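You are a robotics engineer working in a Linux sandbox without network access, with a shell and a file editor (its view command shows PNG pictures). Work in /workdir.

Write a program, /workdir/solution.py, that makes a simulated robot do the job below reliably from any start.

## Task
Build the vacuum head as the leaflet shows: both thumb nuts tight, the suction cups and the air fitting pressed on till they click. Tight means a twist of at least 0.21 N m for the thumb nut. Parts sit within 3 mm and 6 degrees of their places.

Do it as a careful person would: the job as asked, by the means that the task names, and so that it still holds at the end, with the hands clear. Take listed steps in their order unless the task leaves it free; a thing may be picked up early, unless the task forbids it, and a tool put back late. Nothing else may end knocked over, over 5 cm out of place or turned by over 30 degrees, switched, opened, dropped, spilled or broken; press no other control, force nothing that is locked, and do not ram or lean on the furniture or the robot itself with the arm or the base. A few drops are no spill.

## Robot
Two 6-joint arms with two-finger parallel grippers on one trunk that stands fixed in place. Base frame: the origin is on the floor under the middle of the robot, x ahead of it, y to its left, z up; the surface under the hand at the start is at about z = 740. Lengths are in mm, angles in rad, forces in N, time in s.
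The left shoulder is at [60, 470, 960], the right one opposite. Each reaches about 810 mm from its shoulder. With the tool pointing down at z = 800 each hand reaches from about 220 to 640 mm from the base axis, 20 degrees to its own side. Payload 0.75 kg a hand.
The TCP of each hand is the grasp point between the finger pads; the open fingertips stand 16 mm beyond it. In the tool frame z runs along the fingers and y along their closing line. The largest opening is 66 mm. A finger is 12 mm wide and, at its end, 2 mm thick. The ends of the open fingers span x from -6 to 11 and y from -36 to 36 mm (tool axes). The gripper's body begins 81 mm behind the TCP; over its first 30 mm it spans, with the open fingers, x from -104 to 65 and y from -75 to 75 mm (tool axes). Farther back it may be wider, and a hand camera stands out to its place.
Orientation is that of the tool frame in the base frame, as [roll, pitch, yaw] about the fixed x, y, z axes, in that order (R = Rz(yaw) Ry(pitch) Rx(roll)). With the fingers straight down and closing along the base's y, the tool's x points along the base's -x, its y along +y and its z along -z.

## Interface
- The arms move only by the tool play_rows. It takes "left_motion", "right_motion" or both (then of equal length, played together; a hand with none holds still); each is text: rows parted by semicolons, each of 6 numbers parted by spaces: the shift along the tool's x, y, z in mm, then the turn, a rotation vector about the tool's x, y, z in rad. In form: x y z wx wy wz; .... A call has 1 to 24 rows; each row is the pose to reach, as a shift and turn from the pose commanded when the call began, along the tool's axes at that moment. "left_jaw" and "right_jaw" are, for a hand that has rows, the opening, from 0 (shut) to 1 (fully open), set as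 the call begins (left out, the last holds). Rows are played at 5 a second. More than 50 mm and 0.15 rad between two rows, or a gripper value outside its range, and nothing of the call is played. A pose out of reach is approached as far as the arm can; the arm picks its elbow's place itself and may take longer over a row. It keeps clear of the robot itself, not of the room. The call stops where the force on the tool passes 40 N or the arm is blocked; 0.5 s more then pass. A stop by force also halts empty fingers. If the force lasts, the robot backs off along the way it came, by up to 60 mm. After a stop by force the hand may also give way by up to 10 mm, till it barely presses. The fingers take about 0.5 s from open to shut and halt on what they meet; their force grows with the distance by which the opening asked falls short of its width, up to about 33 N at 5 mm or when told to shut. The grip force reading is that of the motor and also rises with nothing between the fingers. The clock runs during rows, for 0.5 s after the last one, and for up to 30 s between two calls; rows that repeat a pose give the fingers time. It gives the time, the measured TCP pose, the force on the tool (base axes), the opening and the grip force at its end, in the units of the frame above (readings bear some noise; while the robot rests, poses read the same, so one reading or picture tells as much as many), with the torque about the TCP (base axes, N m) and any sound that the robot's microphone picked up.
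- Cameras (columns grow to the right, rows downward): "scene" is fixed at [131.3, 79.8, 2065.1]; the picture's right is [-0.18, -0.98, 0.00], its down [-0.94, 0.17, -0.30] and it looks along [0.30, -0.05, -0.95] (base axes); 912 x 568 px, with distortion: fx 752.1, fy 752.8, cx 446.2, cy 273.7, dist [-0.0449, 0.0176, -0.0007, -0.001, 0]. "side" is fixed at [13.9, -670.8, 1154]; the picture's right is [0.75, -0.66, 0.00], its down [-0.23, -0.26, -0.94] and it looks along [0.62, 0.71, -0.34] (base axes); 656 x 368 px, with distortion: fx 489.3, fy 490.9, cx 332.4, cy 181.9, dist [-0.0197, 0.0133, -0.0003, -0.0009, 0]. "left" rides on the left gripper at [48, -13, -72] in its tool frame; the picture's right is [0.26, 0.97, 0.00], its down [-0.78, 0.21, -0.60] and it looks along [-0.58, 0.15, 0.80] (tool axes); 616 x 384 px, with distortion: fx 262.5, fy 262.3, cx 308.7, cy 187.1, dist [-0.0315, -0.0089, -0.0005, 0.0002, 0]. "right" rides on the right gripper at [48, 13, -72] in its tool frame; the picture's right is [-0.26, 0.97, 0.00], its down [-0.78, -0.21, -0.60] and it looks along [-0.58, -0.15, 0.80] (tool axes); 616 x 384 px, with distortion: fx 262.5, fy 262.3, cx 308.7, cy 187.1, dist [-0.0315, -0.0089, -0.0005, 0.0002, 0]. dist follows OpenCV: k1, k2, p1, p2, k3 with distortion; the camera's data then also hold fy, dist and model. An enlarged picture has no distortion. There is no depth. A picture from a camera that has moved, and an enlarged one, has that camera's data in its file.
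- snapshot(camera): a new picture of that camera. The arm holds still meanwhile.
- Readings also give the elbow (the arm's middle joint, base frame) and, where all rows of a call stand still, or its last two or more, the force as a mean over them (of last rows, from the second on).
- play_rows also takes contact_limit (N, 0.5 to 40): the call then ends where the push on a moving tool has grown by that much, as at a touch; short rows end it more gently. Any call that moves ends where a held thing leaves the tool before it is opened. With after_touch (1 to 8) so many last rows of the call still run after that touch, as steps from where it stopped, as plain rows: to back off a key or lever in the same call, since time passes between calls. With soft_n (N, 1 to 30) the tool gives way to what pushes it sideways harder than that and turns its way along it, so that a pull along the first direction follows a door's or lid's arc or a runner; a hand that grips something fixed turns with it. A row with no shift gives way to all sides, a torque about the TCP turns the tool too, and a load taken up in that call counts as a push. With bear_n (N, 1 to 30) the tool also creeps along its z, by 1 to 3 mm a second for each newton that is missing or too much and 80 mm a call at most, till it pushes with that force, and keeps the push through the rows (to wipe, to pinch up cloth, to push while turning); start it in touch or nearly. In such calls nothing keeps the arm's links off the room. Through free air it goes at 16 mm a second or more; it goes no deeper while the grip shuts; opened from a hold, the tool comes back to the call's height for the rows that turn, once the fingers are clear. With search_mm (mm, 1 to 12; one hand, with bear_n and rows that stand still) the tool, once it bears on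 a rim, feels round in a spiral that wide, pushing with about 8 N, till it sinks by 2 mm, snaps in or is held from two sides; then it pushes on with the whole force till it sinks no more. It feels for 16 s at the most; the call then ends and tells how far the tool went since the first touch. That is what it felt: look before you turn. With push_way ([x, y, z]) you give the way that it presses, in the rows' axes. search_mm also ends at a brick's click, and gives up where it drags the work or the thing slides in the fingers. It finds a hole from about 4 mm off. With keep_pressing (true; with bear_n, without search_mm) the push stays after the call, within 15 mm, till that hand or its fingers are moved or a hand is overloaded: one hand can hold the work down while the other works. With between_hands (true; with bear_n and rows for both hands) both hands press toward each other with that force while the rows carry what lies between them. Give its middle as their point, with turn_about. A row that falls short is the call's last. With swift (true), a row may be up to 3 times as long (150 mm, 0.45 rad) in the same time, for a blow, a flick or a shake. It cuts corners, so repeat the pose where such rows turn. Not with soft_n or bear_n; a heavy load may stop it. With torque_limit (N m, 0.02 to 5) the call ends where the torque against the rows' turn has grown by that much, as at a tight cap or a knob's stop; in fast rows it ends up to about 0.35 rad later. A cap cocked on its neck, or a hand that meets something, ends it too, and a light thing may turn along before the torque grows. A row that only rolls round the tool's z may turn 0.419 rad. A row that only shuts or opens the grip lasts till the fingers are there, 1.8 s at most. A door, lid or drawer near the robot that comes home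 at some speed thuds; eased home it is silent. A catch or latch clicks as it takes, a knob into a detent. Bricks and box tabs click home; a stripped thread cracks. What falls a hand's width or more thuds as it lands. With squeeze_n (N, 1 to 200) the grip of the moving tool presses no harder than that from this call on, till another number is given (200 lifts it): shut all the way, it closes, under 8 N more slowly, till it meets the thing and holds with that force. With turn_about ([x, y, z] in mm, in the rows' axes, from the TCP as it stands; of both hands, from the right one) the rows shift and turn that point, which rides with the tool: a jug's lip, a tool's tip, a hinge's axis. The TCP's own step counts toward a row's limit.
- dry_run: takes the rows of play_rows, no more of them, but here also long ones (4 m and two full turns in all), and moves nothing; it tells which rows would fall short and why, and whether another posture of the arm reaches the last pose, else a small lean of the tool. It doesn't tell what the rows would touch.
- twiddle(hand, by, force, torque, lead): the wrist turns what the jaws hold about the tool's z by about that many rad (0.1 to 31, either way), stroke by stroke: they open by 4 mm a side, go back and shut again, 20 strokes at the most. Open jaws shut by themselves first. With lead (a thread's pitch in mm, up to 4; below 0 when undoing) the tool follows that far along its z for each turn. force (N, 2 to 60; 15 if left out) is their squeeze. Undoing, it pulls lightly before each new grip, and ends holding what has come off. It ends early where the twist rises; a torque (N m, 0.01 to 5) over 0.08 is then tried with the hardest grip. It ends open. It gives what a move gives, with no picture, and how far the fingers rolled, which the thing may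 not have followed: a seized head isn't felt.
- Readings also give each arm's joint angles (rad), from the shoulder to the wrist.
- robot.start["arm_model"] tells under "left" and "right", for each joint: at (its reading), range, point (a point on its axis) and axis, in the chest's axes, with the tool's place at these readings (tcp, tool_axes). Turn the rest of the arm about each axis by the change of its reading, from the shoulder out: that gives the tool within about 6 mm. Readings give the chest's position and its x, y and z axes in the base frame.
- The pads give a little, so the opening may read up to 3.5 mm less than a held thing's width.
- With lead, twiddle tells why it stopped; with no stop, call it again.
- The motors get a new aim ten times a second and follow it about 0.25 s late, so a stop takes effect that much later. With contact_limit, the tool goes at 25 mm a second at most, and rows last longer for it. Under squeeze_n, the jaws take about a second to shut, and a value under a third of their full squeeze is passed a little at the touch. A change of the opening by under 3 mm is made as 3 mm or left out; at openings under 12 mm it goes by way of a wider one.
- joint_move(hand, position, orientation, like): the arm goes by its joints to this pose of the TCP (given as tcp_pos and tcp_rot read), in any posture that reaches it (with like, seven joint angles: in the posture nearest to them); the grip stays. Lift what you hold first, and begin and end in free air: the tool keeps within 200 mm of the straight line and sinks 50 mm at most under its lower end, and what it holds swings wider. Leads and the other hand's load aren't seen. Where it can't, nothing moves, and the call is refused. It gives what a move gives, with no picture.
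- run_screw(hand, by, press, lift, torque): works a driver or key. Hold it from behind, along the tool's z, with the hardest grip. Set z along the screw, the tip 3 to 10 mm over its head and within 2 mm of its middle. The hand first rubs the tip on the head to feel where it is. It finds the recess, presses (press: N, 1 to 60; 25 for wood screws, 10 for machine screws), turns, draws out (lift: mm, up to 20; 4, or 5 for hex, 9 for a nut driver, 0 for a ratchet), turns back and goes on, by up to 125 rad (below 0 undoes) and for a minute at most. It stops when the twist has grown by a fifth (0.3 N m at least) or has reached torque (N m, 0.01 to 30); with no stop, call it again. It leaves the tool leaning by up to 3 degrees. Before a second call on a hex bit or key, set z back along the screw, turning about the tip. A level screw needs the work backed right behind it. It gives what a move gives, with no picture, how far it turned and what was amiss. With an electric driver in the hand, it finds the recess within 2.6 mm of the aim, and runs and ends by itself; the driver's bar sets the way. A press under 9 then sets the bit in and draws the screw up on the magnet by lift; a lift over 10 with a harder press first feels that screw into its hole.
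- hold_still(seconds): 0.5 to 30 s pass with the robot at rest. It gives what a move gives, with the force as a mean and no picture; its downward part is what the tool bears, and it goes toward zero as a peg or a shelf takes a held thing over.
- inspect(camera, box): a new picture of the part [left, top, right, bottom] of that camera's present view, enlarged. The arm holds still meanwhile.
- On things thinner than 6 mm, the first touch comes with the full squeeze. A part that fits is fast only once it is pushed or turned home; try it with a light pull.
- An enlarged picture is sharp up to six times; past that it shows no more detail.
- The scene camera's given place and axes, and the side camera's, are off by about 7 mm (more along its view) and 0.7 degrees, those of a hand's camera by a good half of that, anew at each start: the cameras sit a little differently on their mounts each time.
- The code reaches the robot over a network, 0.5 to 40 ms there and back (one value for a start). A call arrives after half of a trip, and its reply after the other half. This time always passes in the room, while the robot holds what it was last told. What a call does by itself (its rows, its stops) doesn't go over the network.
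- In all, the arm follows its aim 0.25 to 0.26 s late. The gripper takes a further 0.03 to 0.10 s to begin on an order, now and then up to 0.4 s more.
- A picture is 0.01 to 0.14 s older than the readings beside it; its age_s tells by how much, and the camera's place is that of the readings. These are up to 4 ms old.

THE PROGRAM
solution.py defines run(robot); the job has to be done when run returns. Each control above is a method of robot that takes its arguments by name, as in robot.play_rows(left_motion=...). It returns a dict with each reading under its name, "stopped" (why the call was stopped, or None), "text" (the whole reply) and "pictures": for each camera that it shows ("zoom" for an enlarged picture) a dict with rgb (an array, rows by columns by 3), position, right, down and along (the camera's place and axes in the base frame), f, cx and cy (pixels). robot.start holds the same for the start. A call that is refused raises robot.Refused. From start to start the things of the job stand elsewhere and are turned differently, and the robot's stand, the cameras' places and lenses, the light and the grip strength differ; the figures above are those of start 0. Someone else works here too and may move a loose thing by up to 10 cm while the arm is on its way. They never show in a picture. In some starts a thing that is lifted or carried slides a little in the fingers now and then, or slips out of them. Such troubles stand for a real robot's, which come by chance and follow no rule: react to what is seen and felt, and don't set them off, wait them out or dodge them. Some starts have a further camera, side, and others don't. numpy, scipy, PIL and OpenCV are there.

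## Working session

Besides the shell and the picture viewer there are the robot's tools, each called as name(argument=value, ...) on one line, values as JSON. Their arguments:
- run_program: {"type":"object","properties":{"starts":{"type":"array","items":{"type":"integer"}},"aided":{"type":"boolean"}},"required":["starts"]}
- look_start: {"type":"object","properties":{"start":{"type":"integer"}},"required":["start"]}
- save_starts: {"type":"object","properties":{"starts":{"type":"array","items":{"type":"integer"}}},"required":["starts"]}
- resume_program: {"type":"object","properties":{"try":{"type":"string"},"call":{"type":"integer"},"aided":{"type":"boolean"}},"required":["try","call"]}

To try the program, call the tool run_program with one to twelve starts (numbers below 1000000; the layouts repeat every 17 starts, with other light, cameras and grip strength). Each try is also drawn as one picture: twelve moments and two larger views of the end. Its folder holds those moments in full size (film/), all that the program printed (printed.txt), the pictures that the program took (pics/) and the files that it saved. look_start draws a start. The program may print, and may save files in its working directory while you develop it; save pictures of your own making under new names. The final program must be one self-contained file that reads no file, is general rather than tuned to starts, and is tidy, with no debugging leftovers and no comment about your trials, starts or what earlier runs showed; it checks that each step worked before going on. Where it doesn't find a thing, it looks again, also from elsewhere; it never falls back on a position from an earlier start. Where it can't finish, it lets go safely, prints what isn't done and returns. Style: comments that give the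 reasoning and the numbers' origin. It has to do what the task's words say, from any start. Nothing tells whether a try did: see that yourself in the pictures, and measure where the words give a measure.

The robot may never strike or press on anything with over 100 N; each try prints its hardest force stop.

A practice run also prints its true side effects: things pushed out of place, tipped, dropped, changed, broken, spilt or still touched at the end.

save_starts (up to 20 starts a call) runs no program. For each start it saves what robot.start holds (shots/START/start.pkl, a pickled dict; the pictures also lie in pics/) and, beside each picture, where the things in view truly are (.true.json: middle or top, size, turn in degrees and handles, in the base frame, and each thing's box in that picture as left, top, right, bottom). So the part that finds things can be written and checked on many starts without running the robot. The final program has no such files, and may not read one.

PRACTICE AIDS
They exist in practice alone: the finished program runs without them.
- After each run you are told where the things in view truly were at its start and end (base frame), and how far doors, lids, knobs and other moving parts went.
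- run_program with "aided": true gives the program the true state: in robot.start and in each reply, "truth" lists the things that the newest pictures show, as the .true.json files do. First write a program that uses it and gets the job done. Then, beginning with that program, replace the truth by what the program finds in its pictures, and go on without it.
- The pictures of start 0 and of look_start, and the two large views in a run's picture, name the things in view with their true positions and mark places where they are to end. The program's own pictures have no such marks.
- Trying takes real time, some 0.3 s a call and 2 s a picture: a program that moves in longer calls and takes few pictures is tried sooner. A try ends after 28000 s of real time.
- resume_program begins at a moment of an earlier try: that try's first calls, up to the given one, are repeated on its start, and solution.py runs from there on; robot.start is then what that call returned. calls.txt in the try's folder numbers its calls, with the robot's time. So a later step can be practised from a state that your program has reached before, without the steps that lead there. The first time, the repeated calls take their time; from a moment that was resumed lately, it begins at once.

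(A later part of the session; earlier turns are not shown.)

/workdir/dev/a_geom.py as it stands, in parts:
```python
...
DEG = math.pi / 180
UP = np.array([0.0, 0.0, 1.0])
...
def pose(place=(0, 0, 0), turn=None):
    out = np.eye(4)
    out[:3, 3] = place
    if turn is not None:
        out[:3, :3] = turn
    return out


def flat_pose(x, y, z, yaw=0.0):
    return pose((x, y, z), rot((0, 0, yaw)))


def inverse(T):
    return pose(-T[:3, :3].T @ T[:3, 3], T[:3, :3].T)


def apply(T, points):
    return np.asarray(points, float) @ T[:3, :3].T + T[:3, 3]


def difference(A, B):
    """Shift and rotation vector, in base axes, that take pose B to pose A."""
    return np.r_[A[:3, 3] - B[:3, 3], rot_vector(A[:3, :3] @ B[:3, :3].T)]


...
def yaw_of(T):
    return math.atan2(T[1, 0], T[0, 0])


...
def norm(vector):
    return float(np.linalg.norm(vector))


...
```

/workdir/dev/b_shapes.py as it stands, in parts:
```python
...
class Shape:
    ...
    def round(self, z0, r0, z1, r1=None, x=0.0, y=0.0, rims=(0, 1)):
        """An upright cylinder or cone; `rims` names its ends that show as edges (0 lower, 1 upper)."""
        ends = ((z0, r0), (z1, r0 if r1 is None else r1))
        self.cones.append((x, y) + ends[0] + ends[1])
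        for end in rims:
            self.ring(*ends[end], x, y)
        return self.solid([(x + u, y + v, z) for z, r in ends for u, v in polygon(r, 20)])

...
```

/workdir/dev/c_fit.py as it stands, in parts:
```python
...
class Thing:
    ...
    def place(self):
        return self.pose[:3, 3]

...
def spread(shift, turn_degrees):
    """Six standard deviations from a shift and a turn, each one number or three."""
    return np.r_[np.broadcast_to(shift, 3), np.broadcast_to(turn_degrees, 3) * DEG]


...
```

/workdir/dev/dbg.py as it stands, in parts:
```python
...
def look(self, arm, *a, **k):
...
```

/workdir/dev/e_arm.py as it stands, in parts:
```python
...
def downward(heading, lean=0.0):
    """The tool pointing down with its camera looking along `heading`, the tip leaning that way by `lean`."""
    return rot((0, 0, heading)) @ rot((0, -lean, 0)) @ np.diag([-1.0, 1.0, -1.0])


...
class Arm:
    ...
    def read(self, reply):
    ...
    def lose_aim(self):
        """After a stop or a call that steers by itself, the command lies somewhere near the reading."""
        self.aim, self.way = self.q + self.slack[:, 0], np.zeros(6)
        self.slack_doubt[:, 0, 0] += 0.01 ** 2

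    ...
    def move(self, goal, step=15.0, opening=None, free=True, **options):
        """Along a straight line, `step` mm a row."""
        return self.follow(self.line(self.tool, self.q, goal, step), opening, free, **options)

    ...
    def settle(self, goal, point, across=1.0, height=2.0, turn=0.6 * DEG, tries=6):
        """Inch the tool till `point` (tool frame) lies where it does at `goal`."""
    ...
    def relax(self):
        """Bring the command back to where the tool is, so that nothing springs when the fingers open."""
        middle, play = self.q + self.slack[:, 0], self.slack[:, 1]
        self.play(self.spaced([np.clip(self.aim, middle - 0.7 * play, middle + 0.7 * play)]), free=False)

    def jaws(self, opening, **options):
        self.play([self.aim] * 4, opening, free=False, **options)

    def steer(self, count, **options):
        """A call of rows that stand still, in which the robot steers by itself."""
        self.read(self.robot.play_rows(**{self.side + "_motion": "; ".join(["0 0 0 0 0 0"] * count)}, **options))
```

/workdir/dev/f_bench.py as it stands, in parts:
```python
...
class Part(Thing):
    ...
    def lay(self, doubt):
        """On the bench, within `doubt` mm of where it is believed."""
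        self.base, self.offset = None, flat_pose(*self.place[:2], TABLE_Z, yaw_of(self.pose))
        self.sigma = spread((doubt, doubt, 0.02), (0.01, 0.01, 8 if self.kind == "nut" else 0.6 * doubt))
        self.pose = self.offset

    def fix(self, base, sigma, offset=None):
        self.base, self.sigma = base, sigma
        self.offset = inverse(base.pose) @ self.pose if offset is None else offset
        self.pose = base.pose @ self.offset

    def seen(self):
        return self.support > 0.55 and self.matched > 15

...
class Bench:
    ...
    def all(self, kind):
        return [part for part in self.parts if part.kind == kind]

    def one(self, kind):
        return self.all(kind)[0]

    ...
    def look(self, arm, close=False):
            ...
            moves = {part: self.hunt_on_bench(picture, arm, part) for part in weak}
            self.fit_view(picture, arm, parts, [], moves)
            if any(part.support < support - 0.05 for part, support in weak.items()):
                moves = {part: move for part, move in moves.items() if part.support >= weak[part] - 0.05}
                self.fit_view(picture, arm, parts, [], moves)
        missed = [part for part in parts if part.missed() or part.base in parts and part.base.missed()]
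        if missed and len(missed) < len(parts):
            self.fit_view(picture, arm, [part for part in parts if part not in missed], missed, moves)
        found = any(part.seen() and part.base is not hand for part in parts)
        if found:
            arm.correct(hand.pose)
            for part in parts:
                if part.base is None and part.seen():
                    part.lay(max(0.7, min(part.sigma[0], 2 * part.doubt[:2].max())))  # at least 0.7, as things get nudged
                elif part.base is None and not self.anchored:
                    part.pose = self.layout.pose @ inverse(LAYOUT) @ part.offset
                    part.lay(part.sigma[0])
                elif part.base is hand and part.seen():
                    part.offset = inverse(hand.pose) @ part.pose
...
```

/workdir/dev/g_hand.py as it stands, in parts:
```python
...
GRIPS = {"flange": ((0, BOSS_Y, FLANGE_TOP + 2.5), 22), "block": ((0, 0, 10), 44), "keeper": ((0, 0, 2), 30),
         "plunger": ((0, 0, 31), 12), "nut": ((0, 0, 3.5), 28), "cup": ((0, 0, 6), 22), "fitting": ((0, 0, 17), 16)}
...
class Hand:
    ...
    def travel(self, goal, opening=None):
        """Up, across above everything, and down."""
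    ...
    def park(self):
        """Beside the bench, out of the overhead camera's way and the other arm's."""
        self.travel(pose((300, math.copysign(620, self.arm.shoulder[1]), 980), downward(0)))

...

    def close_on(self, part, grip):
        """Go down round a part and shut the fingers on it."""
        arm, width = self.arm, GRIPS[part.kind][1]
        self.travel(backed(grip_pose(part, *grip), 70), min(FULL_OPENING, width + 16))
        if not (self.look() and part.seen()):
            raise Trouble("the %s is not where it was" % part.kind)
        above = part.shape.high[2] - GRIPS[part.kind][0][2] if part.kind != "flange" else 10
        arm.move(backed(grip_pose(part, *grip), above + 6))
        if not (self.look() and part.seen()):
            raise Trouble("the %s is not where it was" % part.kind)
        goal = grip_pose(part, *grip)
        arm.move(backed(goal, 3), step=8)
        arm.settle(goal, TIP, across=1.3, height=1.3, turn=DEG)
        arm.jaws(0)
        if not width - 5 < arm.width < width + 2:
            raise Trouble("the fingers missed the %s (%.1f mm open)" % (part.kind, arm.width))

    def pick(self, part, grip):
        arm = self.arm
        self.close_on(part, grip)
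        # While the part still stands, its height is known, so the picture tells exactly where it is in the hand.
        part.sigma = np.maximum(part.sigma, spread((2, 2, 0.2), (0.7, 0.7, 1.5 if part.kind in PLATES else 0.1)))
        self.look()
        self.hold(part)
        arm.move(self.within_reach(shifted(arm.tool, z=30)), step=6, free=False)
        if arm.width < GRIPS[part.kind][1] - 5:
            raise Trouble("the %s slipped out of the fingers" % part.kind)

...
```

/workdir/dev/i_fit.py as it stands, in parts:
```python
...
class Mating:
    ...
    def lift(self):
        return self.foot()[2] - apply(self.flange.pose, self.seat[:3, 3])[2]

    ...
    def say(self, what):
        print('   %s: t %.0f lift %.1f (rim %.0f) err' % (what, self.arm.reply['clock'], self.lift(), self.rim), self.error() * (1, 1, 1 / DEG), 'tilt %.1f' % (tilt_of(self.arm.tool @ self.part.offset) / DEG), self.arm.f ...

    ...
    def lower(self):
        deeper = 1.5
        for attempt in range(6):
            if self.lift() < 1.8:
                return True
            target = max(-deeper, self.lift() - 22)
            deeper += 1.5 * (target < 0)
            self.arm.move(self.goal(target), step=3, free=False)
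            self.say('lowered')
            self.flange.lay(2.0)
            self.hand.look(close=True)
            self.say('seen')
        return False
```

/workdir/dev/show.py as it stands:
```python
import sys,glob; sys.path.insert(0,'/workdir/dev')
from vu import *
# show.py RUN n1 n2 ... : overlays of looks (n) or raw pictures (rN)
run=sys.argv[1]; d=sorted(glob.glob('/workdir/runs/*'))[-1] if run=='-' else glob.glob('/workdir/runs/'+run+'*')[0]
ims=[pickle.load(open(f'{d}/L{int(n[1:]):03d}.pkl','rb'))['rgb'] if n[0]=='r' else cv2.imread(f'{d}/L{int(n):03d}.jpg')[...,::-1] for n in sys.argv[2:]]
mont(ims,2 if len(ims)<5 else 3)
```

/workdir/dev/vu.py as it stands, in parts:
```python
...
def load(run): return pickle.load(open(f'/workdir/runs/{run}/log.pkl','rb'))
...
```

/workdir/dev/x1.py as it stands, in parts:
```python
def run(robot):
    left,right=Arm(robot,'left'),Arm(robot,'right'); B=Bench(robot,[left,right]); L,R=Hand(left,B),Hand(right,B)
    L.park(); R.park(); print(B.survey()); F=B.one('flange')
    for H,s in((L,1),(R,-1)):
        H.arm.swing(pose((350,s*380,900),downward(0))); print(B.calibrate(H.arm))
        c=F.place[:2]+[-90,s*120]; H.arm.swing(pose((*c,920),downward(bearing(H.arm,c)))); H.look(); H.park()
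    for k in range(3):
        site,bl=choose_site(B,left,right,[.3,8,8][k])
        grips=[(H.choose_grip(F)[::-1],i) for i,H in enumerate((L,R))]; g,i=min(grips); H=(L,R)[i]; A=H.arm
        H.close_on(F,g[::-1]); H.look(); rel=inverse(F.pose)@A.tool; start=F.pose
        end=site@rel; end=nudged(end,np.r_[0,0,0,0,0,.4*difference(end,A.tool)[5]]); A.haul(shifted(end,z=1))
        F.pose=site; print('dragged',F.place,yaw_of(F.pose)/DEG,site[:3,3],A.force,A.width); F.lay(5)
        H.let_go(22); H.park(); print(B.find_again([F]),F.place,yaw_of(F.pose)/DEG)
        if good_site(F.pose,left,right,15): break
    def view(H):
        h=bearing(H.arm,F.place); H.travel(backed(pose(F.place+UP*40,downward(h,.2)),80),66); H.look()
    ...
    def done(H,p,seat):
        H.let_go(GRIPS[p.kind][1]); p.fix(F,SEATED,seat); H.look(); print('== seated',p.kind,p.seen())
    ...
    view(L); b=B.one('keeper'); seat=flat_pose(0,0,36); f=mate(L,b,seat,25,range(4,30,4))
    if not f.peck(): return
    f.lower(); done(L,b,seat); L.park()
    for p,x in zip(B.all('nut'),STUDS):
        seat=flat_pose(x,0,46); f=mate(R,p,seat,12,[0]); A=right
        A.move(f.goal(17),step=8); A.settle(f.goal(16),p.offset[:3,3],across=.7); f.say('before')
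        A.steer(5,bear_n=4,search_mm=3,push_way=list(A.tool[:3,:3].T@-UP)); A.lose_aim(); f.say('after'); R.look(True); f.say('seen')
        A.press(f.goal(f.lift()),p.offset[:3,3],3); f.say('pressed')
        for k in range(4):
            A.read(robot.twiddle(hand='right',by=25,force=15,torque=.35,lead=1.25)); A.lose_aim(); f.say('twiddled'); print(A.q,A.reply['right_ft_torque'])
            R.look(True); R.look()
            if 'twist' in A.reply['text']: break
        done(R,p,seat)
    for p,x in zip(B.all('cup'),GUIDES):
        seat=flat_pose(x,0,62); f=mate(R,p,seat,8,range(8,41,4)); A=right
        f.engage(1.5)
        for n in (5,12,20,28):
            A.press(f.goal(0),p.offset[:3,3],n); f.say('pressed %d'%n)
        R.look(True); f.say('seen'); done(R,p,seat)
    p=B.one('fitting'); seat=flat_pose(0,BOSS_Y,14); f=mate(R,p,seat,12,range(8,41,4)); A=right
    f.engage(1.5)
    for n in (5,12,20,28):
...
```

run_program(starts=[3], aided=true)

```text
start 3: the program crashed; ended at 800 s after 377 calls; force stops 0; side effects: ph cup1 is still touched; picture: runs/019_start3/film.png
truly, at the start (base frame, mm): flange plate middle [527.0, 24.0, 769.0], turned -85.0 degrees; guide block middle [433.0, 260.0, 752.0], turned -53.0 degrees; keeper plate middle [601.0, 280.0, 745.0], turned -92.0 degrees; brass plunger middle [574.0, -234.0, 773.0], turned -91.0 degrees; brass plunger middle [573.0, -276.0, 773.0], turned -91.0 degrees; brass plunger middle [573.0, -318.0, 773.0], turned -91.0 degrees; suction cup middle [486.0, -144.0, 751.0], turned -119.0 degrees; suction cup middle [425.0, -279.0, 751.0], turned -53.0 degrees; suction cup middle [474.0, -228.0, 751.0], turned -73.0 degrees; thumb nut middle [359.0, -89.0, 748.0], turned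 -53.0 degrees; thumb nut middle [368.0, -192.0, 748.0], turned -105.0 degrees; air fitting middle [572.0, -360.0, 766.0], turned -91.0 degrees; plunger holder middle [573.0, -297.0, 750.0], turned -91.0 degrees
truly, at the end (base frame, mm): flange plate middle [355.0, 1.0, 769.0], turned -39.0 degrees; guide block middle [355.0, 1.0, 764.0], turned -39.0 degrees; keeper plate middle [354.0, 1.0, 781.0], turned 141.0 degrees; brass plunger middle [380.0, -19.0, 781.0], turned -47.0 degrees; brass plunger middle [355.0, 1.0, 781.0], turned -95.0 degrees; brass plunger middle [330.0, 21.0, 781.0], turned -118.0 degrees; suction cup middle [486.0, -144.0, 751.0], turned -119.0 degrees; suction cup middle [424.0, -279.0, 755.0], turned -52.0 degrees; suction cup middle [474.0, -228.0, 751.0], turned -73.0 degrees; thumb nut middle [416.0, -48.0, 800.0], turned -155.0 degrees; thumb nut middle [295.0, 50.0, 799.0], turned -146.0 degrees; air fitting middle [572.0, -359.0, 766.0], turned -90.0 degrees; plunger holder middle [572.0, -296.0, 750.0], turned -90.0 degrees
8/616 bl1.0/157 ke0.9/102 nu0.3/13 cu1.0/111 pl0.6/31 held [-1.07 -0.42 20.62] [2.79 1.18]
  STOP the jaws are shut, and hold nothing
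  TEXT fingers rolled: 0.0
  TEXT strokes: 0
  TEXT stopped: the jaws are shut, and hold nothing
   twiddled: t 778 lift -4.0 (rim 12) err [ 6.94 20.84  0.  ] tilt 1.8 [ 0.  -0.1 -0.2] 0.0
[ 0.86  0.86  1.09 -0.01  1.27 -0.41] [0.0, -0.04, -0.03]
  L86 r t=778 0.7s  corr [ 0.1 -0.   0.1] [ 0.1 -0.  -0. ] fl0.7/304 bl1.0/112 nu0.2/24 held [-1.07 -0.42 20.62] [2.79 1.18]
  L87 r t=778 0.4s  corr [0.  0.  0.1] [0.  0.1 0. ] fl0.8/617 bl1.0/156 ke0.9/101 nu0.4/21 cu1.0/114 pl0.6/35 held [-1.07 -0.42 20.62] [2.79 1.18]
  STOP the jaws are shut, and hold nothing
  TEXT fingers rolled: 0.0
  TEXT strokes: 0
  TEXT stopped: the jaws are shut, and hold nothing
   twiddled: t 781 lift -4.0 (rim 12) err [ 6.77 20.8   0.  ] tilt 1.7 [-0.9 -0.3  0.4] 0.0
[ 0.86  0.86  1.09 -0.01  1.27 -0.41] [0.02, -0.04, -0.02]
  L88 r t=781 0.9s  corr [ 0.  -0.1 -0.1] [ 0. -0. -0.] fl0.7/301 bl1.0/109 nu0.2/26 held [-1.07 -0.42 20.62] [2.79 1.18]
  L89 r t=781 0.5s  corr [-0.   0.  -0.1] [-0.  0.  0.] fl0.8/624 bl1.0/152 ke0.9/101 nu0.3/16 cu1.0/114 pl0.6/33 held [-1.07 -0.42 20.62] [2.79 1.18]
  L90 r t=786 0.3s  corr [ 0.3 -0.1 -0.3] [0.1 0.1 0. ] fl0.9/660 bl0.9/228 ke1.0/97 nu0.2/24 cu1.0/79 
== seated nut False
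== cup grip [27.3  8. ]
  L91 r t=792 0.1s  corr [-1.  -2.8  1. ] [-0.3  0.  -0.1] ho1.0/150 cu1.0/77 cu1.0/37 
  L92 r t=794 0.1s  corr [-0.2 -0.1 -0.8] [ 0.  -0.1 -0. ] ho1.0/155 cu1.0/138 cu1.0/63 
Traceback (most recent call last):
  File "solution.py", line 1446, in run
    seat=flat_pose(x,0,62); f=mate(R,p,seat,8,range(8,41,4)); A=right
                              ~~~~^^^^^^^^^^^^^^^^^^^^^^^^^^
  File "solution.py", line 1420, in mate
    g=H.choose_grip(p,leans); print('==',p.kind,'grip',np.array(g)/DEG); H.pick(p,g); print('width',H.arm.width)
                                                                         ~~~~~~^^^^^
  File "solution.py", line 1173, in pick
    self.close_on(part, grip)
    ~~~~~~~~~~~~~^^^^^^^^^^^^
  File "solution.py", line 1169, in close_on
    raise Trouble("the fingers missed the %s (%.1f mm open)" % (part.kind, arm.width))
<run_path>.Trouble: the fingers missed the cup (11.2 mm open)
```

```bash
cd /workdir && grep -v "^  L" runs/019_start3/printed.txt | cut -c1-150 | sed -n 4,110p
```

```text
dragged [340.   0. 740.] -35.0 [340.   0. 740.] [ 1.4  6.2 -0.3] 20.2
[] [348.   2. 740.] -42.00000000000039
== block grip [-53.51   8.  ]
width 43.6
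   before peck: t 134 lift 47.4 (rim 46) err [0.31 0.16 0.14] tilt 0.9 [-1.4  1.  -1.8] 43.6
   pecked: t 135 lift 42.2 (rim 46) err [-0.02  0.34  0.23] tilt 1.0 [-1.3  1.1 -1.1] 43.6
   seen: t 135 lift 42.3 (rim 46) err [ 0.19 -0.13  0.01] tilt 0.9 [-1.3  1.1 -1.1] 43.6
   lowered: t 137 lift 19.8 (rim 46) err [-0.21 -0.63 -0.01] tilt 0.1 [-1.3  0.7 -0.6] 43.6
   seen: t 137 lift 19.6 (rim 46) err [0.05 0.32 0.15] tilt 0.3 [-1.3  0.7 -0.6] 43.6
   lowered: t 140 lift 1.3 (rim 46) err [ 0.44 -0.11 -0.12] tilt 0.1 [-2.   3.7  2.3] 43.6
   seen: t 140 lift 1.5 (rim 46) err [ 0.53 -0.42 -0.11] tilt 0.2 [-2.   3.7  2.3] 43.6
== seated block True
== plunger grip [ 9.38 12.  ]
width 10.7
   heading 0.0 0.0
   before search: t 177 lift 29.9 (rim 24) err [-0.7  -0.18  0.  ] tilt 0.3 [-2.4 -1.5  1. ] 10.7
   after search: t 194 lift 22.3 (rim 24) err [-2.98  0.22  0.  ] tilt 1.7 [-1.9 -0.6  5. ] 10.7
   seen: t 194 lift 23.1 (rim 24) err [-3.82 -2.68  0.  ] tilt 6.0 [-1.9 -0.6  5. ] 10.7
   before search: t 202 lift 26.3 (rim 24) err [-0.11  0.84  0.  ] tilt 0.1 [ 2.8  4.1 -1.1] 10.7
   after search: t 220 lift 23.2 (rim 24) err [-5.81 -4.81  0.  ] tilt 1.7 [-4.6 -4.5  7.1] 10.7
   seen: t 220 lift 23.5 (rim 24) err [-6.76 -6.83  0.  ] tilt 5.7 [-4.6 -4.5  7.1] 10.7
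   before search: t 227 lift 27.7 (rim 24) err [ 0.29 -0.18  0.  ] tilt 0.4 [-0.2  0.7 -1.5] 10.7
   after search: t 245 lift 22.4 (rim 24) err [-4.99 -5.61  0.  ] tilt 2.0 [2.5 1.4 7.6] 10.7
   seen: t 245 lift 22.9 (rim 24) err [-4.61 -5.58  0.  ] tilt 2.1 [2.5 1.4 7.6] 10.7
   before search: t 250 lift 26.1 (rim 24) err [0.56 0.03 0.  ] tilt 0.2 [ 0.   0.2 -1. ] 10.7
   after search: t 269 lift 22.7 (rim 24) err [-4.54 -5.88  0.  ] tilt 2.4 [4.5 3.9 6.3] 10.7
   seen: t 269 lift 23.0 (rim 24) err [-3.67 -6.78  0.  ] tilt 3.3 [4.5 3.9 6.3] 10.7
   before search: t 276 lift 26.0 (rim 24) err [2.52 0.33 0.  ] tilt 0.5 [ 3.3  4.9 -1.4] 10.7
  STOP stopped in row 5 (right hand): it sank and bears again, or is held from two sides; the commanded pose is now the measured one
   after search: t 284 lift -1.0 (rim 24) err [-2.03 -2.46  0.  ] tilt 2.2 [-0.3 -0.2  2.9] 10.7
   seen: t 284 lift -0.2 (rim 24) err [-1.22 -2.17  0.  ] tilt 1.6 [-0.3 -0.2  2.9] 10.7
== seated plunger True
== plunger grip [ 5.51 12.  ]
width 10.5
   heading -59.99999999999999 6.0
   before search: t 317 lift 29.4 (rim 24) err [ 0.7  -0.05  0.  ] tilt 0.4 [-1.2 -0.4  0. ] 10.5
   after search: t 336 lift 1.1 (rim 24) err [2.17 0.91 0.  ] tilt 0.5 [-1.8 -3.4  5.6] 10.7
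   seen: t 336 lift 1.4 (rim 24) err [ 0.5  -1.49  0.  ] tilt 0.7 [-1.8 -3.4  5.6] 10.7
== seated plunger True
== plunger grip [16.38 12.  ]
width 10.7
   heading -75.0 7.5
   before search: t 373 lift 30.2 (rim 24) err [ 0.99 -0.82  0.  ] tilt 0.8 [ 0.2 -0.7 -0.5] 10.7
  STOP stopped in row 5 (right hand): it sank and bears again, or is held from two sides; the commanded pose is now the measured one
   after search: t 378 lift 1.2 (rim 24) err [-0.4  -2.22  0.  ] tilt 0.9 [-1.8 -0.3  2.5] 10.7
   seen: t 378 lift 0.6 (rim 24) err [ 0.64 -1.57  0.  ] tilt 1.5 [-1.8 -0.3  2.5] 10.7
== seated plunger True
== keeper grip [88.58  4.  ]
width 29.4
   before peck: t 434 lift 28.9 (rim 25) err [-0.16 -0.02 -0.01] tilt 0.3 [-2.7  3.7 -1.2] 29.4
   pecked: t 435 lift 19.9 (rim 25) err [-0.08  0.09 -0.01] tilt 0.6 [-3.5  5.5  0.8] 29.4
   seen: t 435 lift 20.2 (rim 25) err [ 0.03  0.24 -0.02] tilt 0.6 [-3.5  5.5  0.8] 29.4
   lowered: t 438 lift 7.7 (rim 25) err [0.15 0.76 0.17] tilt 0.2 [-3.   5.1 15.4] 29.4
   seen: t 438 lift 7.4 (rim 25) err [0.25 0.46 0.02] tilt 0.2 [-3.   5.1 15.4] 29.4
   lowered: t 440 lift 7.8 (rim 25) err [ 0.26  0.86 -0.  ] tilt 0.3 [-3.5  6.3 15.5] 29.4
   seen: t 440 lift 7.2 (rim 25) err [ 0.23  0.56 -0.01] tilt 0.3 [-3.5  6.3 15.5] 29.4
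   lowered: t 442 lift 7.2 (rim 25) err [0.23 0.56 0.04] tilt 0.3 [-4.6  6.8 13.6] 29.4
   seen: t 442 lift 7.3 (rim 25) err [ 0.3   0.5  -0.01] tilt 0.3 [-4.6  6.8 13.6] 29.4
   lowered: t 444 lift 7.3 (rim 25) err [ 0.08  0.44 -0.04] tilt 0.3 [-5.3  7.7 17.6] 29.4
   seen: t 444 lift 7.4 (rim 25) err [0.32 0.49 0.01] tilt 0.4 [-5.3  7.7 17.6] 29.4
   lowered: t 446 lift 7.0 (rim 25) err [-1.91  3.48  0.05] tilt 0.9 [-6.5 10.8 13.6] 29.2
   seen: t 446 lift 6.9 (rim 25) err [ 0.66  0.29 -0.99] tilt 0.3 [-6.5 10.8 13.6] 29.2
   lowered: t 449 lift 7.0 (rim 25) err [-0.05  1.57 -0.42] tilt 0.5 [-7.5  9.7 17.3] 29.2
   seen: t 449 lift 7.1 (rim 25) err [ 0.22  0.76 -0.05] tilt 0.3 [-7.5  9.7 17.3] 29.2
== seated keeper True
== nut grip [41.86  0.  ]
width 25.0
   heading 0.0 0.0
   before: t 488 lift 14.4 (rim 12) err [0.   0.05 0.  ] tilt 0.4 [0.7 0.2 0.8] 25.0
   after: t 506 lift 5.8 (rim 12) err [1.26 0.5  0.  ] tilt 0.9 [1.5 6.  7.2] 25.0
   seen: t 506 lift 6.2 (rim 12) err [-1.2 -0.8  0. ] tilt 2.9 [1.5 6.  7.2] 25.0
   pressed: t 508 lift 6.1 (rim 12) err [-1.25 -0.12  0.  ] tilt 0.7 [2.4 6.2 9.8] 25.0
  TEXT fingers rolled: 6.946
  TEXT strokes: 4
   twiddled: t 568 lift 7.7 (rim 12) err [2.62 5.29 0.  ] tilt 14.4 [-0.6 -1.5 -0.3] 65.9
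[1.14 1.07 0.65 0.04 1.57 2.55] [0.02, -0.05, 0.01]
  STOP the grip shut on nothing
  TEXT fingers rolled: 4.171
  TEXT strokes: 4
  TEXT stopped: the grip shut on nothing
   twiddled: t 650 lift -8.3 (rim 12) err [12.83  6.44  0.  ] tilt 13.4 [0.4 1.5 0.3] 0.0
[1.15 1.02 0.8  0.05 1.46 0.59] [-0.08, 0.02, 0.02]
  STOP the jaws are shut, and hold nothing
  TEXT fingers rolled: 0.0
  TEXT strokes: 0
  TEXT stopped: the jaws are shut, and hold nothing
   twiddled: t 653 lift -7.2 (rim 12) err [25.06 13.43  0.  ] tilt 13.6 [ 0.9  1.4 -0.5] 0.0
[1.15 1.02 0.8  0.05 1.46 0.59] [0.02, -0.01, 0.02]
  STOP the jaws are shut, and hold nothing
  TEXT fingers rolled: 0.0
  TEXT strokes: 0
  TEXT stopped: the jaws are shut, and hold nothing
   twiddled: t 656 lift -6.9 (rim 12) err [24.87 13.22  0.  ] tilt 13.6 [1.2 0.8 0. ] 0.0
[1.15 1.02 0.8  0.05 1.46 0.59] [0.0, 0.01, 0.0]
== seated nut False
== nut grip [51.77  0.  ]
width 25.5
   heading 0.0 0.0
   before: t 684 lift 14.9 (rim 12) err [ 0.39 -0.13  0.  ] tilt 0.0 [-2.3 -2.   0.3] 25.4
   after: t 702 lift 6.4 (rim 12) err [0.65 2.22 0.  ] tilt 0.3 [2.1 0.8 6.6] 25.0
   seen: t 702 lift 5.8 (rim 12) err [-0.9 -1.5  0. ] tilt 1.8 [2.1 0.8 6.6] 25.0
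   pressed: t 704 lift 5.9 (rim 12) err [-0.7  -1.24  0.  ] tilt 0.6 [-1. -3.  8.] 25.0
  STOP the grip shut on nothing
  TEXT fingers rolled: 9.076
  TEXT strokes: 4
  TEXT stopped: the grip shut on nothing
   twiddled: t 760 lift -5.5 (rim 12) err [-2.75  5.69  0.  ] tilt 1.7 [-2.7 -1.5  2.8] 17.3
```

```bash
cd /workdir && grep -E "^  L.* t=(438|440|446|453|454|506|568|702|760) " runs/019_start3/printed.txt | cut -c1-180; python3 -c "
import pickle,numpy as np
s=pickle.load(open('shots/3/start.pkl','rb')); print(np.array(s['arm_model']['right']['range']).round(2).tolist())"; ls runs/019_start3/film
```

```text
  L54 l t=438 0.5s  corr [-0.   0.  -0.4] [-0.1 -0.2  0. ] fl0.7/695 bl0.4/76 ke1.0/417 pl0.6/77 pl0.7/105 held [ 4.66 -0.04 16.85] [-4.    0.22]
  L55 l t=440 0.5s  corr [-0.   0.  -0.6] [ 0.1 -0.1 -0. ] fl0.8/701 bl1.0/194 ke1.0/382 pl0.4/56 pl0.3/54 held [ 4.66 -0.01 16.87] [-4.11  0.08]
  L58 l t=446 0.9s  corr [-0.1  0.1 -0. ] [ 0.1 -0.1  0. ] fl0.8/640 bl0.9/175 ke1.0/363 pl0.4/65 pl0.3/56 held [ 4.63  0.05 16.92] [-4.63 -0.24]
  L60 l t=454 0.2s  corr [-0.  -0.7 -0.7] [ 0.6 -0.2  0. ] fl0.9/1008 bl1.0/187 ke1.0/412 ho0.9/94 nu1.0/15 cu1.0/67 pl0.9/43 pl0.8/41 pl0.8/42 
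  L66 r t=506 0.2s  corr [ 0.6  0.2 -0.1] [ 0.1 -0.1 -0. ] fl0.8/937 bl0.8/276 ke1.0/366 nu0.9/262 pl0.9/80 held [-2.17 -0.76 19.28] [5.33 2.63]
  L67 r t=568 0.4s  corr [0.3 0.4 0.5] [-0.5 -0.3 -0.9] fl0.8/961 bl0.9/267 ke0.9/299 nu0.7/259 pl0.9/84 held [ 0.84  0.44 21.67] [-4.65 -5.11]
  L68 r t=568 0.3s  corr [ 0.1 -0.2  0.1] [-0.1 -0.1  0.1] fl0.8/565 bl0.8/110 ke0.8/144 nu0.8/143 nu0.9/56 cu1.0/53 pl0.9/17 pl0.9/64 held [ 1.03  0.46 21.75] [-4.57 -5.83]
  L81 r t=702 0.4s  corr [-0.1  1.1  0.1] [ 0.  -0.1  0.1] fl0.8/792 bl1.0/290 ke1.0/315 nu0.8/224 pl0.9/11 held [-1.07 -0.42 20.62] [2.79 1.18]
  L82 r t=760 0.7s  corr [0. 0. 0.] [0. 0. 0.] fl0.5/244 bl0.8/107 nu0.1/27 held [-1.07 -0.42 20.62] [2.79 1.18]
  L83 r t=760 0.8s  corr [-0.2 -0.1  0.4] [ 0.1  0.2 -0. ] fl0.8/312 bl0.9/68 nu0.2/20 cu1.0/114 held [-1.07 -0.42 20.62] [2.79 1.18]
[[-3.05, 3.05], [-1.82, 1.22], [0.0, 0.0], [0.03, 3.11], [-3.05, 3.05], [-1.83, 2.2], [-3.05, 3.05]]
00_0s.png
01_20s.png
02_53s.png
03_78s.png
04_99s.png
05_126s.png
06_169s.png
07_269s.png
08_336s.png
09_420s.png
10_650s.png
11_800s.png
```

```bash
cd /workdir && python3 dev/show.py - r55 r65 66 r67 r69 r81
```

```text
(no output)
```

View /workdir/m1.png

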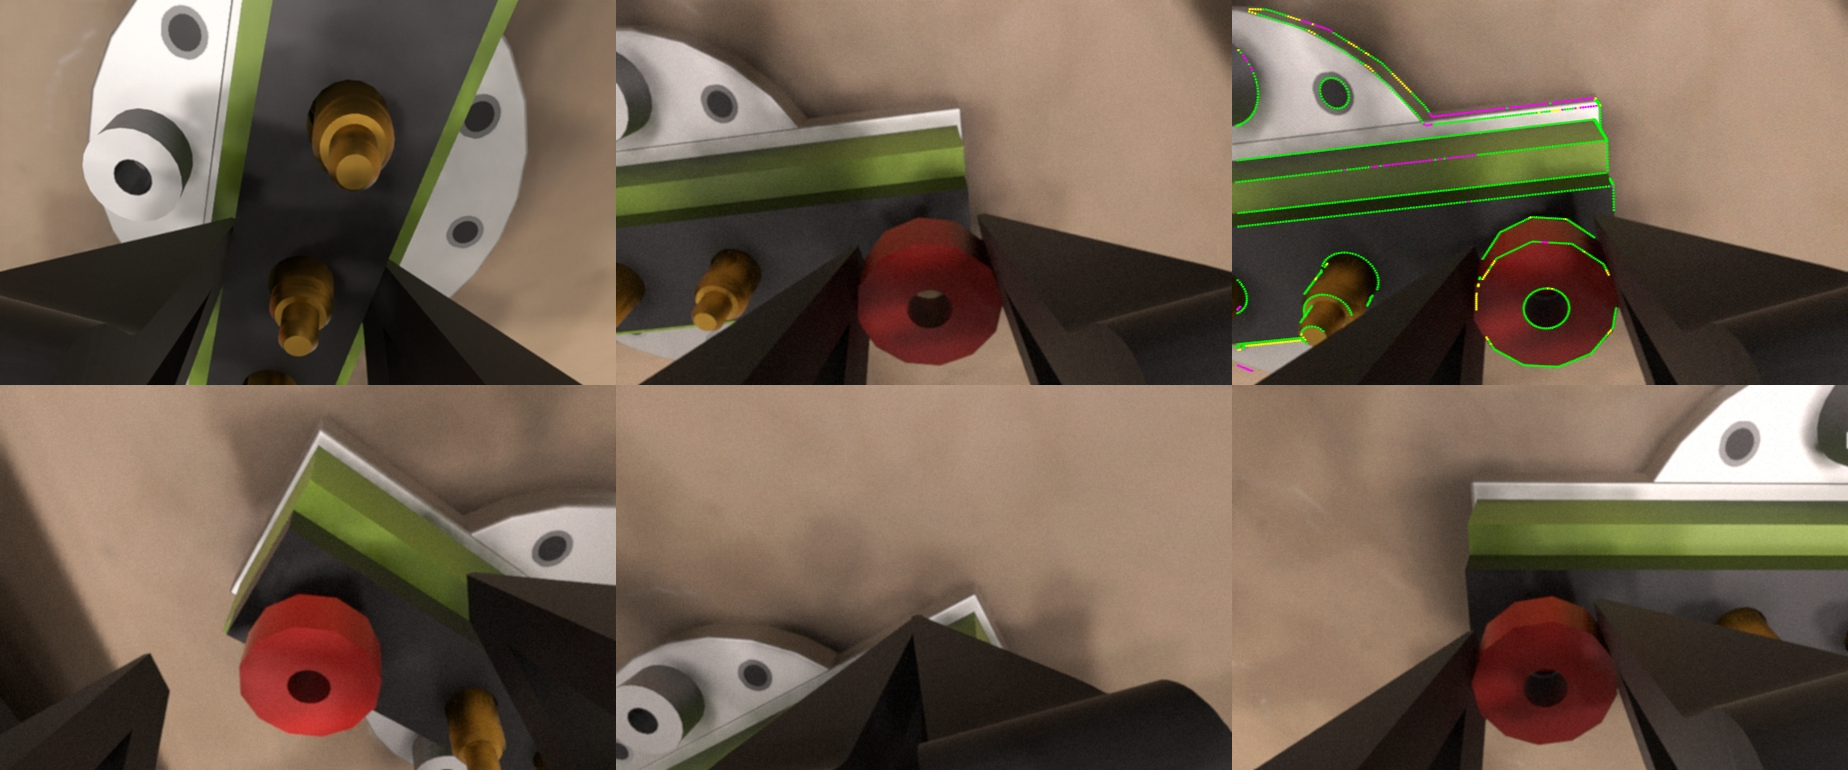

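```bash
cd /workdir && python3 - <<'E'
import pickle,numpy as np
np.set_printoptions(precision=3,suppress=True,linewidth=200)
for r in pickle.load(open('runs/019_start3/log.pkl','rb')):
    if 432<r['t']<455 or 136<r['t']<141: print('%.0f'%r['t'],r['q'],((r['aim']-r['q'])*1e3).round(0),(r['w']/[1,1,1,1e3,1e3,1e3]).round(2))
E
python3 dev/replay.py 019 53 54 55 59
```

```text
137 [ 1.045  0.811  1.21  -0.09   1.012  0.368] [ -5. -16.  -9.  -4.  -7.   4.] [-1.3   0.7  -0.6   0.02  0.03 -0.02]
140 [ 1.044  0.84   1.222 -0.088  0.971  0.373] [ -7. -10.  -9.   1. -14.  -1.] [-2.    3.7   2.3  -0.26 -0.09 -0.11]
141 [ 1.044  0.84   1.222 -0.087  0.971  0.373] [ -4. -18. -12.  -1.  -6.  -1.] [-0.3  -0.3   0.4  -0.15 -0.07  0.  ]
432 [ 1.044  0.829  1.082 -0.061  1.19   0.354] [ -6. -11. -25.  -1.  -0.  -2.] [-2.5   3.8  -0.3   0.06  0.01  0.05]
433 [ 1.042  0.83   1.081 -0.061  1.191  0.351] [ -6. -12. -21.  -0.  -4.  -7.] [-2.1   1.7  -0.8   0.02 -0.01  0.04]
434 [ 1.042  0.829  1.079 -0.061  1.193  0.352] [ -6. -11. -20.  -1.  -6.  -8.] [-1.2   3.7  -0.8  -0.04 -0.02  0.02]
434 [ 1.042  0.834  1.072 -0.061  1.197  0.351] [  2. -14. -16.  -0. -10.  -7.] [-2.7   3.7  -1.2  -0.01 -0.03  0.01]
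435 [ 1.042  0.852  1.07  -0.06   1.187  0.351] [  2. -13. -20.  -1.  -7.  -7.] [-3.5   5.5   0.8   0.03  0.05  0.01]
438 [ 1.043  0.867  1.086 -0.062  1.15   0.35 ] [  3.  -3.  -1.  -2. -33.   4.] [-3.    5.1  15.4   0.39  0.33  0.14]
440 [ 1.043  0.864  1.089 -0.061  1.146  0.35 ] [ -8.   7. -16.   3. -18.  -9.] [-3.5   6.3  15.5   0.39  0.31  0.2 ]
442 [ 1.043  0.864  1.089 -0.061  1.146  0.349] [ -9.   7. -12.   8. -26. -11.] [-4.6   6.8  13.6   0.27  0.23  0.13]
444 [ 1.042  0.864  1.09  -0.057  1.145  0.347] [ -7.  11. -15.   2. -25.  -8.] [-5.3   7.7  17.6   0.42  0.31  0.13]
446 [ 1.041  0.871  1.077 -0.056  1.141  0.344] [ -6.   8. -17.  -3. -21.  -5.] [-6.5  10.8  13.6   0.14  0.12  0.06]
449 [ 1.037  0.873  1.073 -0.045  1.138  0.326] [ -6.  14. -11.  -3. -29. -12.] [-7.5   9.7  17.3   0.28  0.08  0.32]
450 [ 1.037  0.873  1.072 -0.044  1.141  0.326] [ -5. -16. -17.  -1.  -7.  -6.] [-3.6   3.9   1.3  -0.11 -0.13  0.06]
452 [ 1.037  0.873  1.072 -0.044  1.139  0.326] [ -5. -16. -17.  -1.  -4.  -6.] [ 1.7  -1.2  -0.9   0.    0.01  0.01]
454 [ 1.038  0.802  1.051 -0.044  1.221  0.323] [  3. -38. -18.   3.   3.  -5.] [ 1.1  -0.8  -1.5  -0.03  0.    0.  ]
53 True 0.5s [-0.02 -0.04  0.34] [-0.04 -0.07 -0.  ] fl0.85/603 bl1.00/79 ke0.97/507 pl0.43/19 pl1.00/43 (array([ 4.57, -0.06, 16.91]), array([-4.17,  0.27]))
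54 True 0.5s [-0.01  0.02 -0.35] [-0.14 -0.17  0.  ] fl0.75/695 bl0.39/76 ke0.96/417 pl0.56/77 pl0.70/105 (array([ 4.66, -0.04, 16.85]), array([-4.  ,  0.22]))
55 True 0.5s [-0.    0.01 -0.59] [ 0.13 -0.11 -0.  ] fl0.84/701 bl0.99/194 ke0.99/382 pl0.39/56 pl0.33/54 (array([ 4.66, -0.01, 16.87]), array([-4.11,  0.08]))
59 True 0.4s [-0.01  0.04  0.01] [ 0.19 -0.04 -0.01] fl0.86/708 bl1.00/194 ke0.99/370 pl0.38/54 pl0.37/63 (array([ 4.73,  0.07, 16.85]), array([-4.59, -0.33]))
```

View /workdir/m1.png

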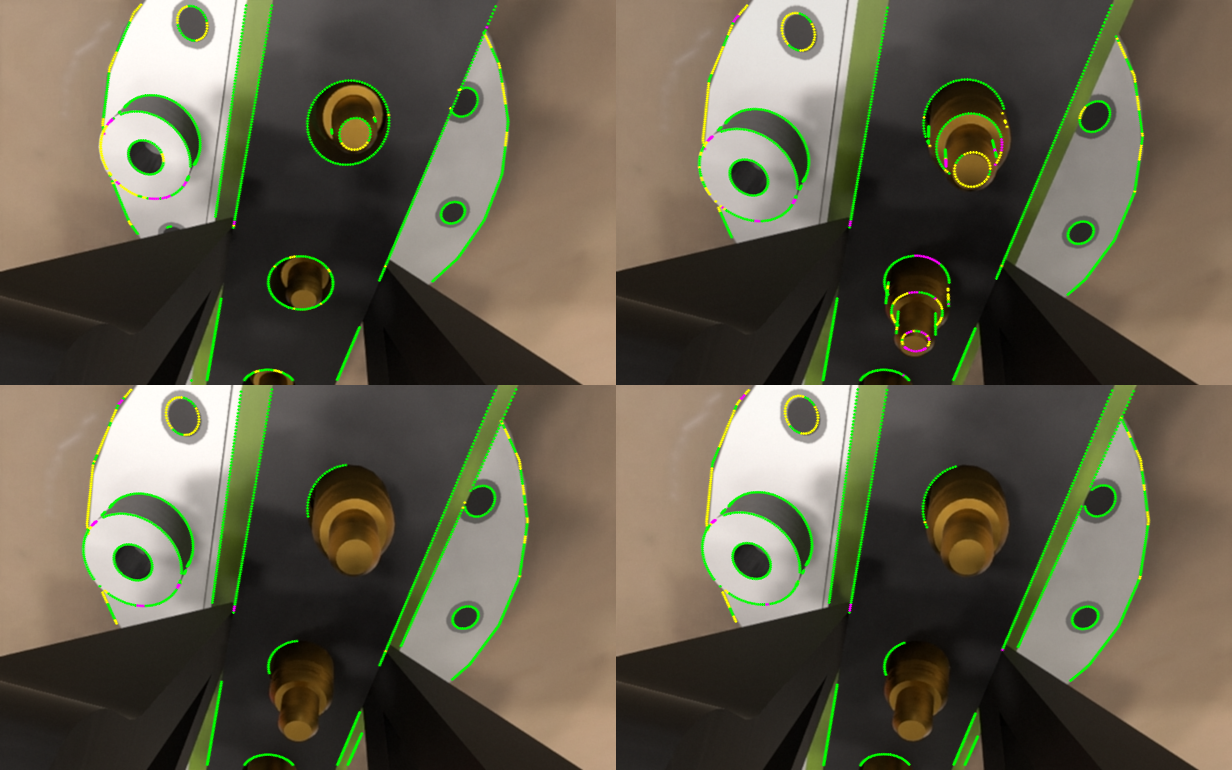

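```bash
cd /workdir && python3 - <<'E'
def sub(fn,a,b,cnt=1):
    s=open(fn).read(); assert a in s,(fn,a); open(fn,'w').write(s.replace(a,b,cnt))
sub('dev/g_hand.py','''        if not width - 5 < arm.width < width + 2:''','''        if not self.grips(part):''')
sub('dev/g_hand.py','''        if arm.width < GRIPS[part.kind][1] - 5:''','''        if not self.grips(part):''')
sub('dev/g_hand.py','''    def close_on(self''','''    def grips(self, part):
        """The pads give by up to 3.5 mm, and a cup squashes to half its width."""
        width = GRIPS[part.kind][1]
        return (7 if part.kind == "cup" else width - 5) < self.arm.width < width + 2

    def close_on(self''')
sub('dev/e_arm.py','''    def steer(self''','''    def roll(self, angle, step=0.4, **options):
        """Turn the last joint alone. Returns whether the whole turn was made."""
        count = math.ceil(abs(angle) / step)
        text = "; ".join("0 0 0 0 0 %.4f" % (angle * min(1, (i + 1) / count)) for i in range(count + 1))
        sense = np.sign(self.axes[5] @ self.home_pose[:3, 2])
        self.read(self.robot.play_rows(**{self.side + "_motion": text}, **options))
        self.way[5] = np.sign(angle) * sense
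        self.aim = self.aim + np.eye(6)[5] * angle * sense
        if self.reply["stopped"]:
            self.lose_aim()
        return not self.reply["stopped"]

    def twist(self):
        """The torque with which the tool screws in, N m."""
        return -float(np.array(self.reply[self.side + "_ft_torque"]) @ self.tool[:3, 2])

    def steer(self''')
s=open('dev/x1.py').read()
a=s.index("        for k in range(4):\n            A.read(robot.twiddle"); b=s.index("    for p,x in zip(B.all('cup')")
s=s[:a]+'''        sense=np.sign(A.axes[5]@A.home_pose[:3,2]); print('sense',sense,A.q)
        A.roll(2.4-A.q[5]*sense,torque_limit=.15); f.say('rolled'); print(A.twist())
        A.relax(); A.jaws(38); A.held=None; p.fix(F,spread((.3,.3,2),(.5,.5,15)),flat_pose(x,0,52))
        for k in range(9):
            A.roll(-2.4-A.q[5]*sense); F.lay(2); R.look(True); p.offset=inverse(F.pose)@B.fitted[p] if p.seen() else p.offset
            goal=pose(apply(F.pose,(x,0,46+3.5+15.8)),downward(yaw_of(A.tool)+math.pi))
            print('stroke',k,'nut',p.offset[:3,3],p.support,'err',difference(goal,A.tool)*[1,1,1,57,57,57],'F',F.place[:2],yaw_of(F.pose)/DEG)
            if norm(difference(goal,A.tool)[3:])>.02: A.move(goal,step=3)
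            A.settle(goal,np.array([0,0,8.]),across=1,height=1.5,turn=1,tries=3)
            A.jaws(0); w=A.width
            ok=A.roll(2.4-A.q[5]*sense,torque_limit=.15); print('  w',w,A.width,'q6',A.q[5],'twist %.2f'%A.twist(),A.force,difference(goal,A.tool)[:3])
            if not ok:
                for i in range(12):
                    A.roll(.03,.015); print('   tighten q6 %.3f lag %.3f twist %.2f'%(A.q[5],A.aim[5]-A.q[5],A.twist()))
                    if A.twist()>.4: break
            A.relax(); A.jaws(38)
            if not ok: break
        R.look(True); print('nut',(inverse(F.pose)@B.fitted[p])[:3,3]); done(R,p,seat)
'''+s[b:]
s=s.replace("    for k in range(3):\n        site,bl","""    P=B.all('plunger')[1]; h=yaw_of(B.one('holder').pose)+math.pi/2; A=right
    for x in (36,4,-28):
        g=lambda z: pose(P.place+UP*z,downward(h,.07))@pose((-x,0,-15.8))
        R.travel(g(80),29); R.look(); A.move(g(60)); R.look(); A.move(g(48),step=5); A.move(g(22),step=2,free=False); R.look()
        print('probe',x,apply(inverse(A.tool)@P.pose,(0,0,58)),A.force); A.move(g(80),step=5)
    R.park()
    for k in range(3):
        site,bl""")
open('dev/x1.py','w').write(s)
sub('dev/f_bench.py','''        found = any(part.seen() and part.base is not hand for part in parts)
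''','''        found = any(part.seen() and part.base is not hand for part in parts)
        self.fitted = {part: part.pose for part in parts}
''')
sub('dev/i_fit.py','''            if self.lift() < 1.8:
                return True
''','''            if self.lift() < 1.8 or attempt>2 and self.lift()<9:
                return True
''')
E
dev/mk.sh g_hand.py h_site.py i_fit.py dbg.py x1.py
```

```text
(no output)
```

run_program(starts=[3], aided=true)

```text
start 3: the program ran to its end; ended at 222 s after 182 calls; force stops 0; side effects: ph block is still touched; picture: runs/020_start3/film.png
truly, at the start (base frame, mm): flange plate middle [527.0, 24.0, 769.0], turned -85.0 degrees; guide block middle [433.0, 260.0, 752.0], turned -53.0 degrees; keeper plate middle [601.0, 280.0, 745.0], turned -92.0 degrees; brass plunger middle [574.0, -234.0, 773.0], turned -91.0 degrees; brass plunger middle [573.0, -276.0, 773.0], turned -91.0 degrees; brass plunger middle [573.0, -318.0, 773.0], turned -91.0 degrees; suction cup middle [486.0, -144.0, 751.0], turned -119.0 degrees; suction cup middle [425.0, -279.0, 751.0], turned -53.0 degrees; suction cup middle [474.0, -228.0, 751.0], turned -73.0 degrees; thumb nut middle [359.0, -89.0, 748.0], turned -53.0 degrees; thumb nut middle [368.0, -192.0, 748.0], turned -105.0 degrees; air fitting middle [572.0, -360.0, 766.0], turned -91.0 degrees; plunger holder middle [573.0, -297.0, 750.0], turned -91.0 degrees
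truly, at the end (base frame, mm): flange plate middle [350.0, 1.0, 769.0], turned -42.0 degrees; guide block middle [351.0, 0.0, 817.0], turned -42.0 degrees; keeper plate middle [601.0, 280.0, 745.0], turned -92.0 degrees; brass plunger middle [574.0, -234.0, 773.0], turned -91.0 degrees; brass plunger middle [573.0, -276.0, 773.0], turned -91.0 degrees; brass plunger middle [573.0, -318.0, 773.0], turned -91.0 degrees; suction cup middle [486.0, -144.0, 751.0], turned -119.0 degrees; suction cup middle [425.0, -279.0, 751.0], turned -53.0 degrees; suction cup middle [474.0, -228.0, 751.0], turned -73.0 degrees; thumb nut middle [359.0, -89.0, 748.0], turned -53.0 degrees; thumb nut middle [368.0, -192.0, 748.0], turned -105.0 degrees; air fitting middle [572.0, -360.0, 766.0], turned -91.0 degrees; plunger holder middle [573.0, -297.0, 750.0], turned -91.0 degrees; leaflet middle [803.0, 10.0, 873.0], turned -101.0 degrees
[-0.1  0.1 -0. ] fl0.8/245 bl1.0/582 held [ 5.08 -0.01 26.5 ] [-7.91 -0.16]
   before peck: t 192 lift 48.9 (rim 46) err [-0.46  0.03  0.18] tilt 0.5 [-1.7  1.1 -1.5] 43.7
   pecked: t 193 lift 47.8 (rim 46) err [-1.07  1.17  0.3 ] tilt 0.8 [-1.   4.1  6.7] 43.7
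  L28 l t=193 0.2s  corr [-0.   0.1 -0.2] [0. 0. 0.] fl0.9/262 bl1.0/582 held [ 5.38 -0.02 26.54] [-8.82 -0.11]
   seen: t 193 lift 47.6 (rim 46) err [-0.59  0.55  0.32] tilt 0.5 [-1.   4.1  6.7] 43.7
  L29 l t=195 0.2s  corr [ 0.1 -0.   0.2] [-0.1 -0.   0. ] fl0.8/245 bl1.0/600 nu1.0/12 held [ 5.38 -0.02 26.55] [-8.82 -0.11]
  L30 l t=200 0.2s  corr [-0.  -0.1 -0.1] [-0.1  0.  -0. ] fl0.9/251 bl1.0/599 held [ 5.38 -0.02 26.55] [-8.82 -0.12]
   before peck: t 201 lift 49.2 (rim 46) err [ 0.04  0.15 -0.08] tilt 0.4 [-1.3  2.9 -0.9] 43.7
   pecked: t 202 lift 47.5 (rim 46) err [-1.17  2.29 -0.09] tilt 0.2 [-3.   5.1  6.5] 43.7
  L31 l t=202 0.2s  corr [-0.1  0.   0.3] [ 0. -0. -0.] fl0.9/259 bl1.0/587 held [ 5.5  -0.03 26.56] [-9.22 -0.09]
   seen: t 202 lift 47.8 (rim 46) err [-0.89  2.1  -0.01] tilt 0.2 [-3.   5.1  6.5] 43.7
  L32 l t=203 0.2s  corr [ 0.   0.  -0.2] [-0.  0. -0.] fl0.8/228 bl1.0/612 nu1.0/18 held [ 5.52 -0.03 26.57] [-9.26 -0.08]
  L33 l t=208 0.2s  corr [ 0.  -0.  -0.3] [-0.1  0.   0. ] fl0.9/264 bl1.0/592 held [ 5.51 -0.03 26.56] [-9.22 -0.09]
   before peck: t 209 lift 47.2 (rim 46) err [-0.13  0.46 -0.02] tilt 0.1 [ 0.5 -2.  -2.2] 43.7
   pecked: t 210 lift 47.9 (rim 46) err [-1.46  2.83 -0.01] tilt 0.5 [-0.9  2.4  2. ] 43.7
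  L34 l t=210 0.2s  corr [-0.1  0.1  0.2] [ 0.  0. -0.] fl0.8/250 bl1.0/593 nu0.9/14 held [ 5.63 -0.03 26.58] [-9.62 -0.06]
   seen: t 210 lift 48.1 (rim 46) err [-0.87  2.37  0.01] tilt 0.2 [-0.9  2.4  2. ] 43.7
  L35 l t=212 0.3s  corr [0.3 0.  0. ] [-0. -0.  0.] fl0.8/224 bl1.0/619 nu0.8/21 held [ 5.7  -0.05 26.59] [-9.8  -0.04]
  L36 l t=217 0.2s  corr [-0.2 -0.  -0.4] [-0.  0. -0.] fl0.9/253 bl1.0/608 held [ 5.7  -0.04 26.59] [-9.8  -0.04]
   before peck: t 220 lift 48.1 (rim 46) err [ 0.88 -0.18  0.09] tilt 0.3 [-2.5  2.6 -2. ] 43.7
   pecked: t 221 lift 47.2 (rim 46) err [-0.06  1.32  0.01] tilt 0.2 [-3.   4.   4.7] 43.7
  L37 l t=221 0.2s  corr [-0.1 -0.  -0. ] [-0.  0. -0.] fl0.9/262 bl1.0/598 held [ 5.83 -0.05 26.6 ] [-10.2   -0.01]
   seen: t 221 lift 47.2 (rim 46) err [-0.03  1.21 -0.03] tilt 0.2 [-3.   4.   4.7] 43.7
  L38 l t=222 0.2s  corr [ 0.1 -0.1  0.3] [-0.1 -0.1 -0. ] fl0.8/255 bl1.0/612 nu0.7/29 held [ 5.82 -0.04 26.62] [-10.19  -0.03]
```

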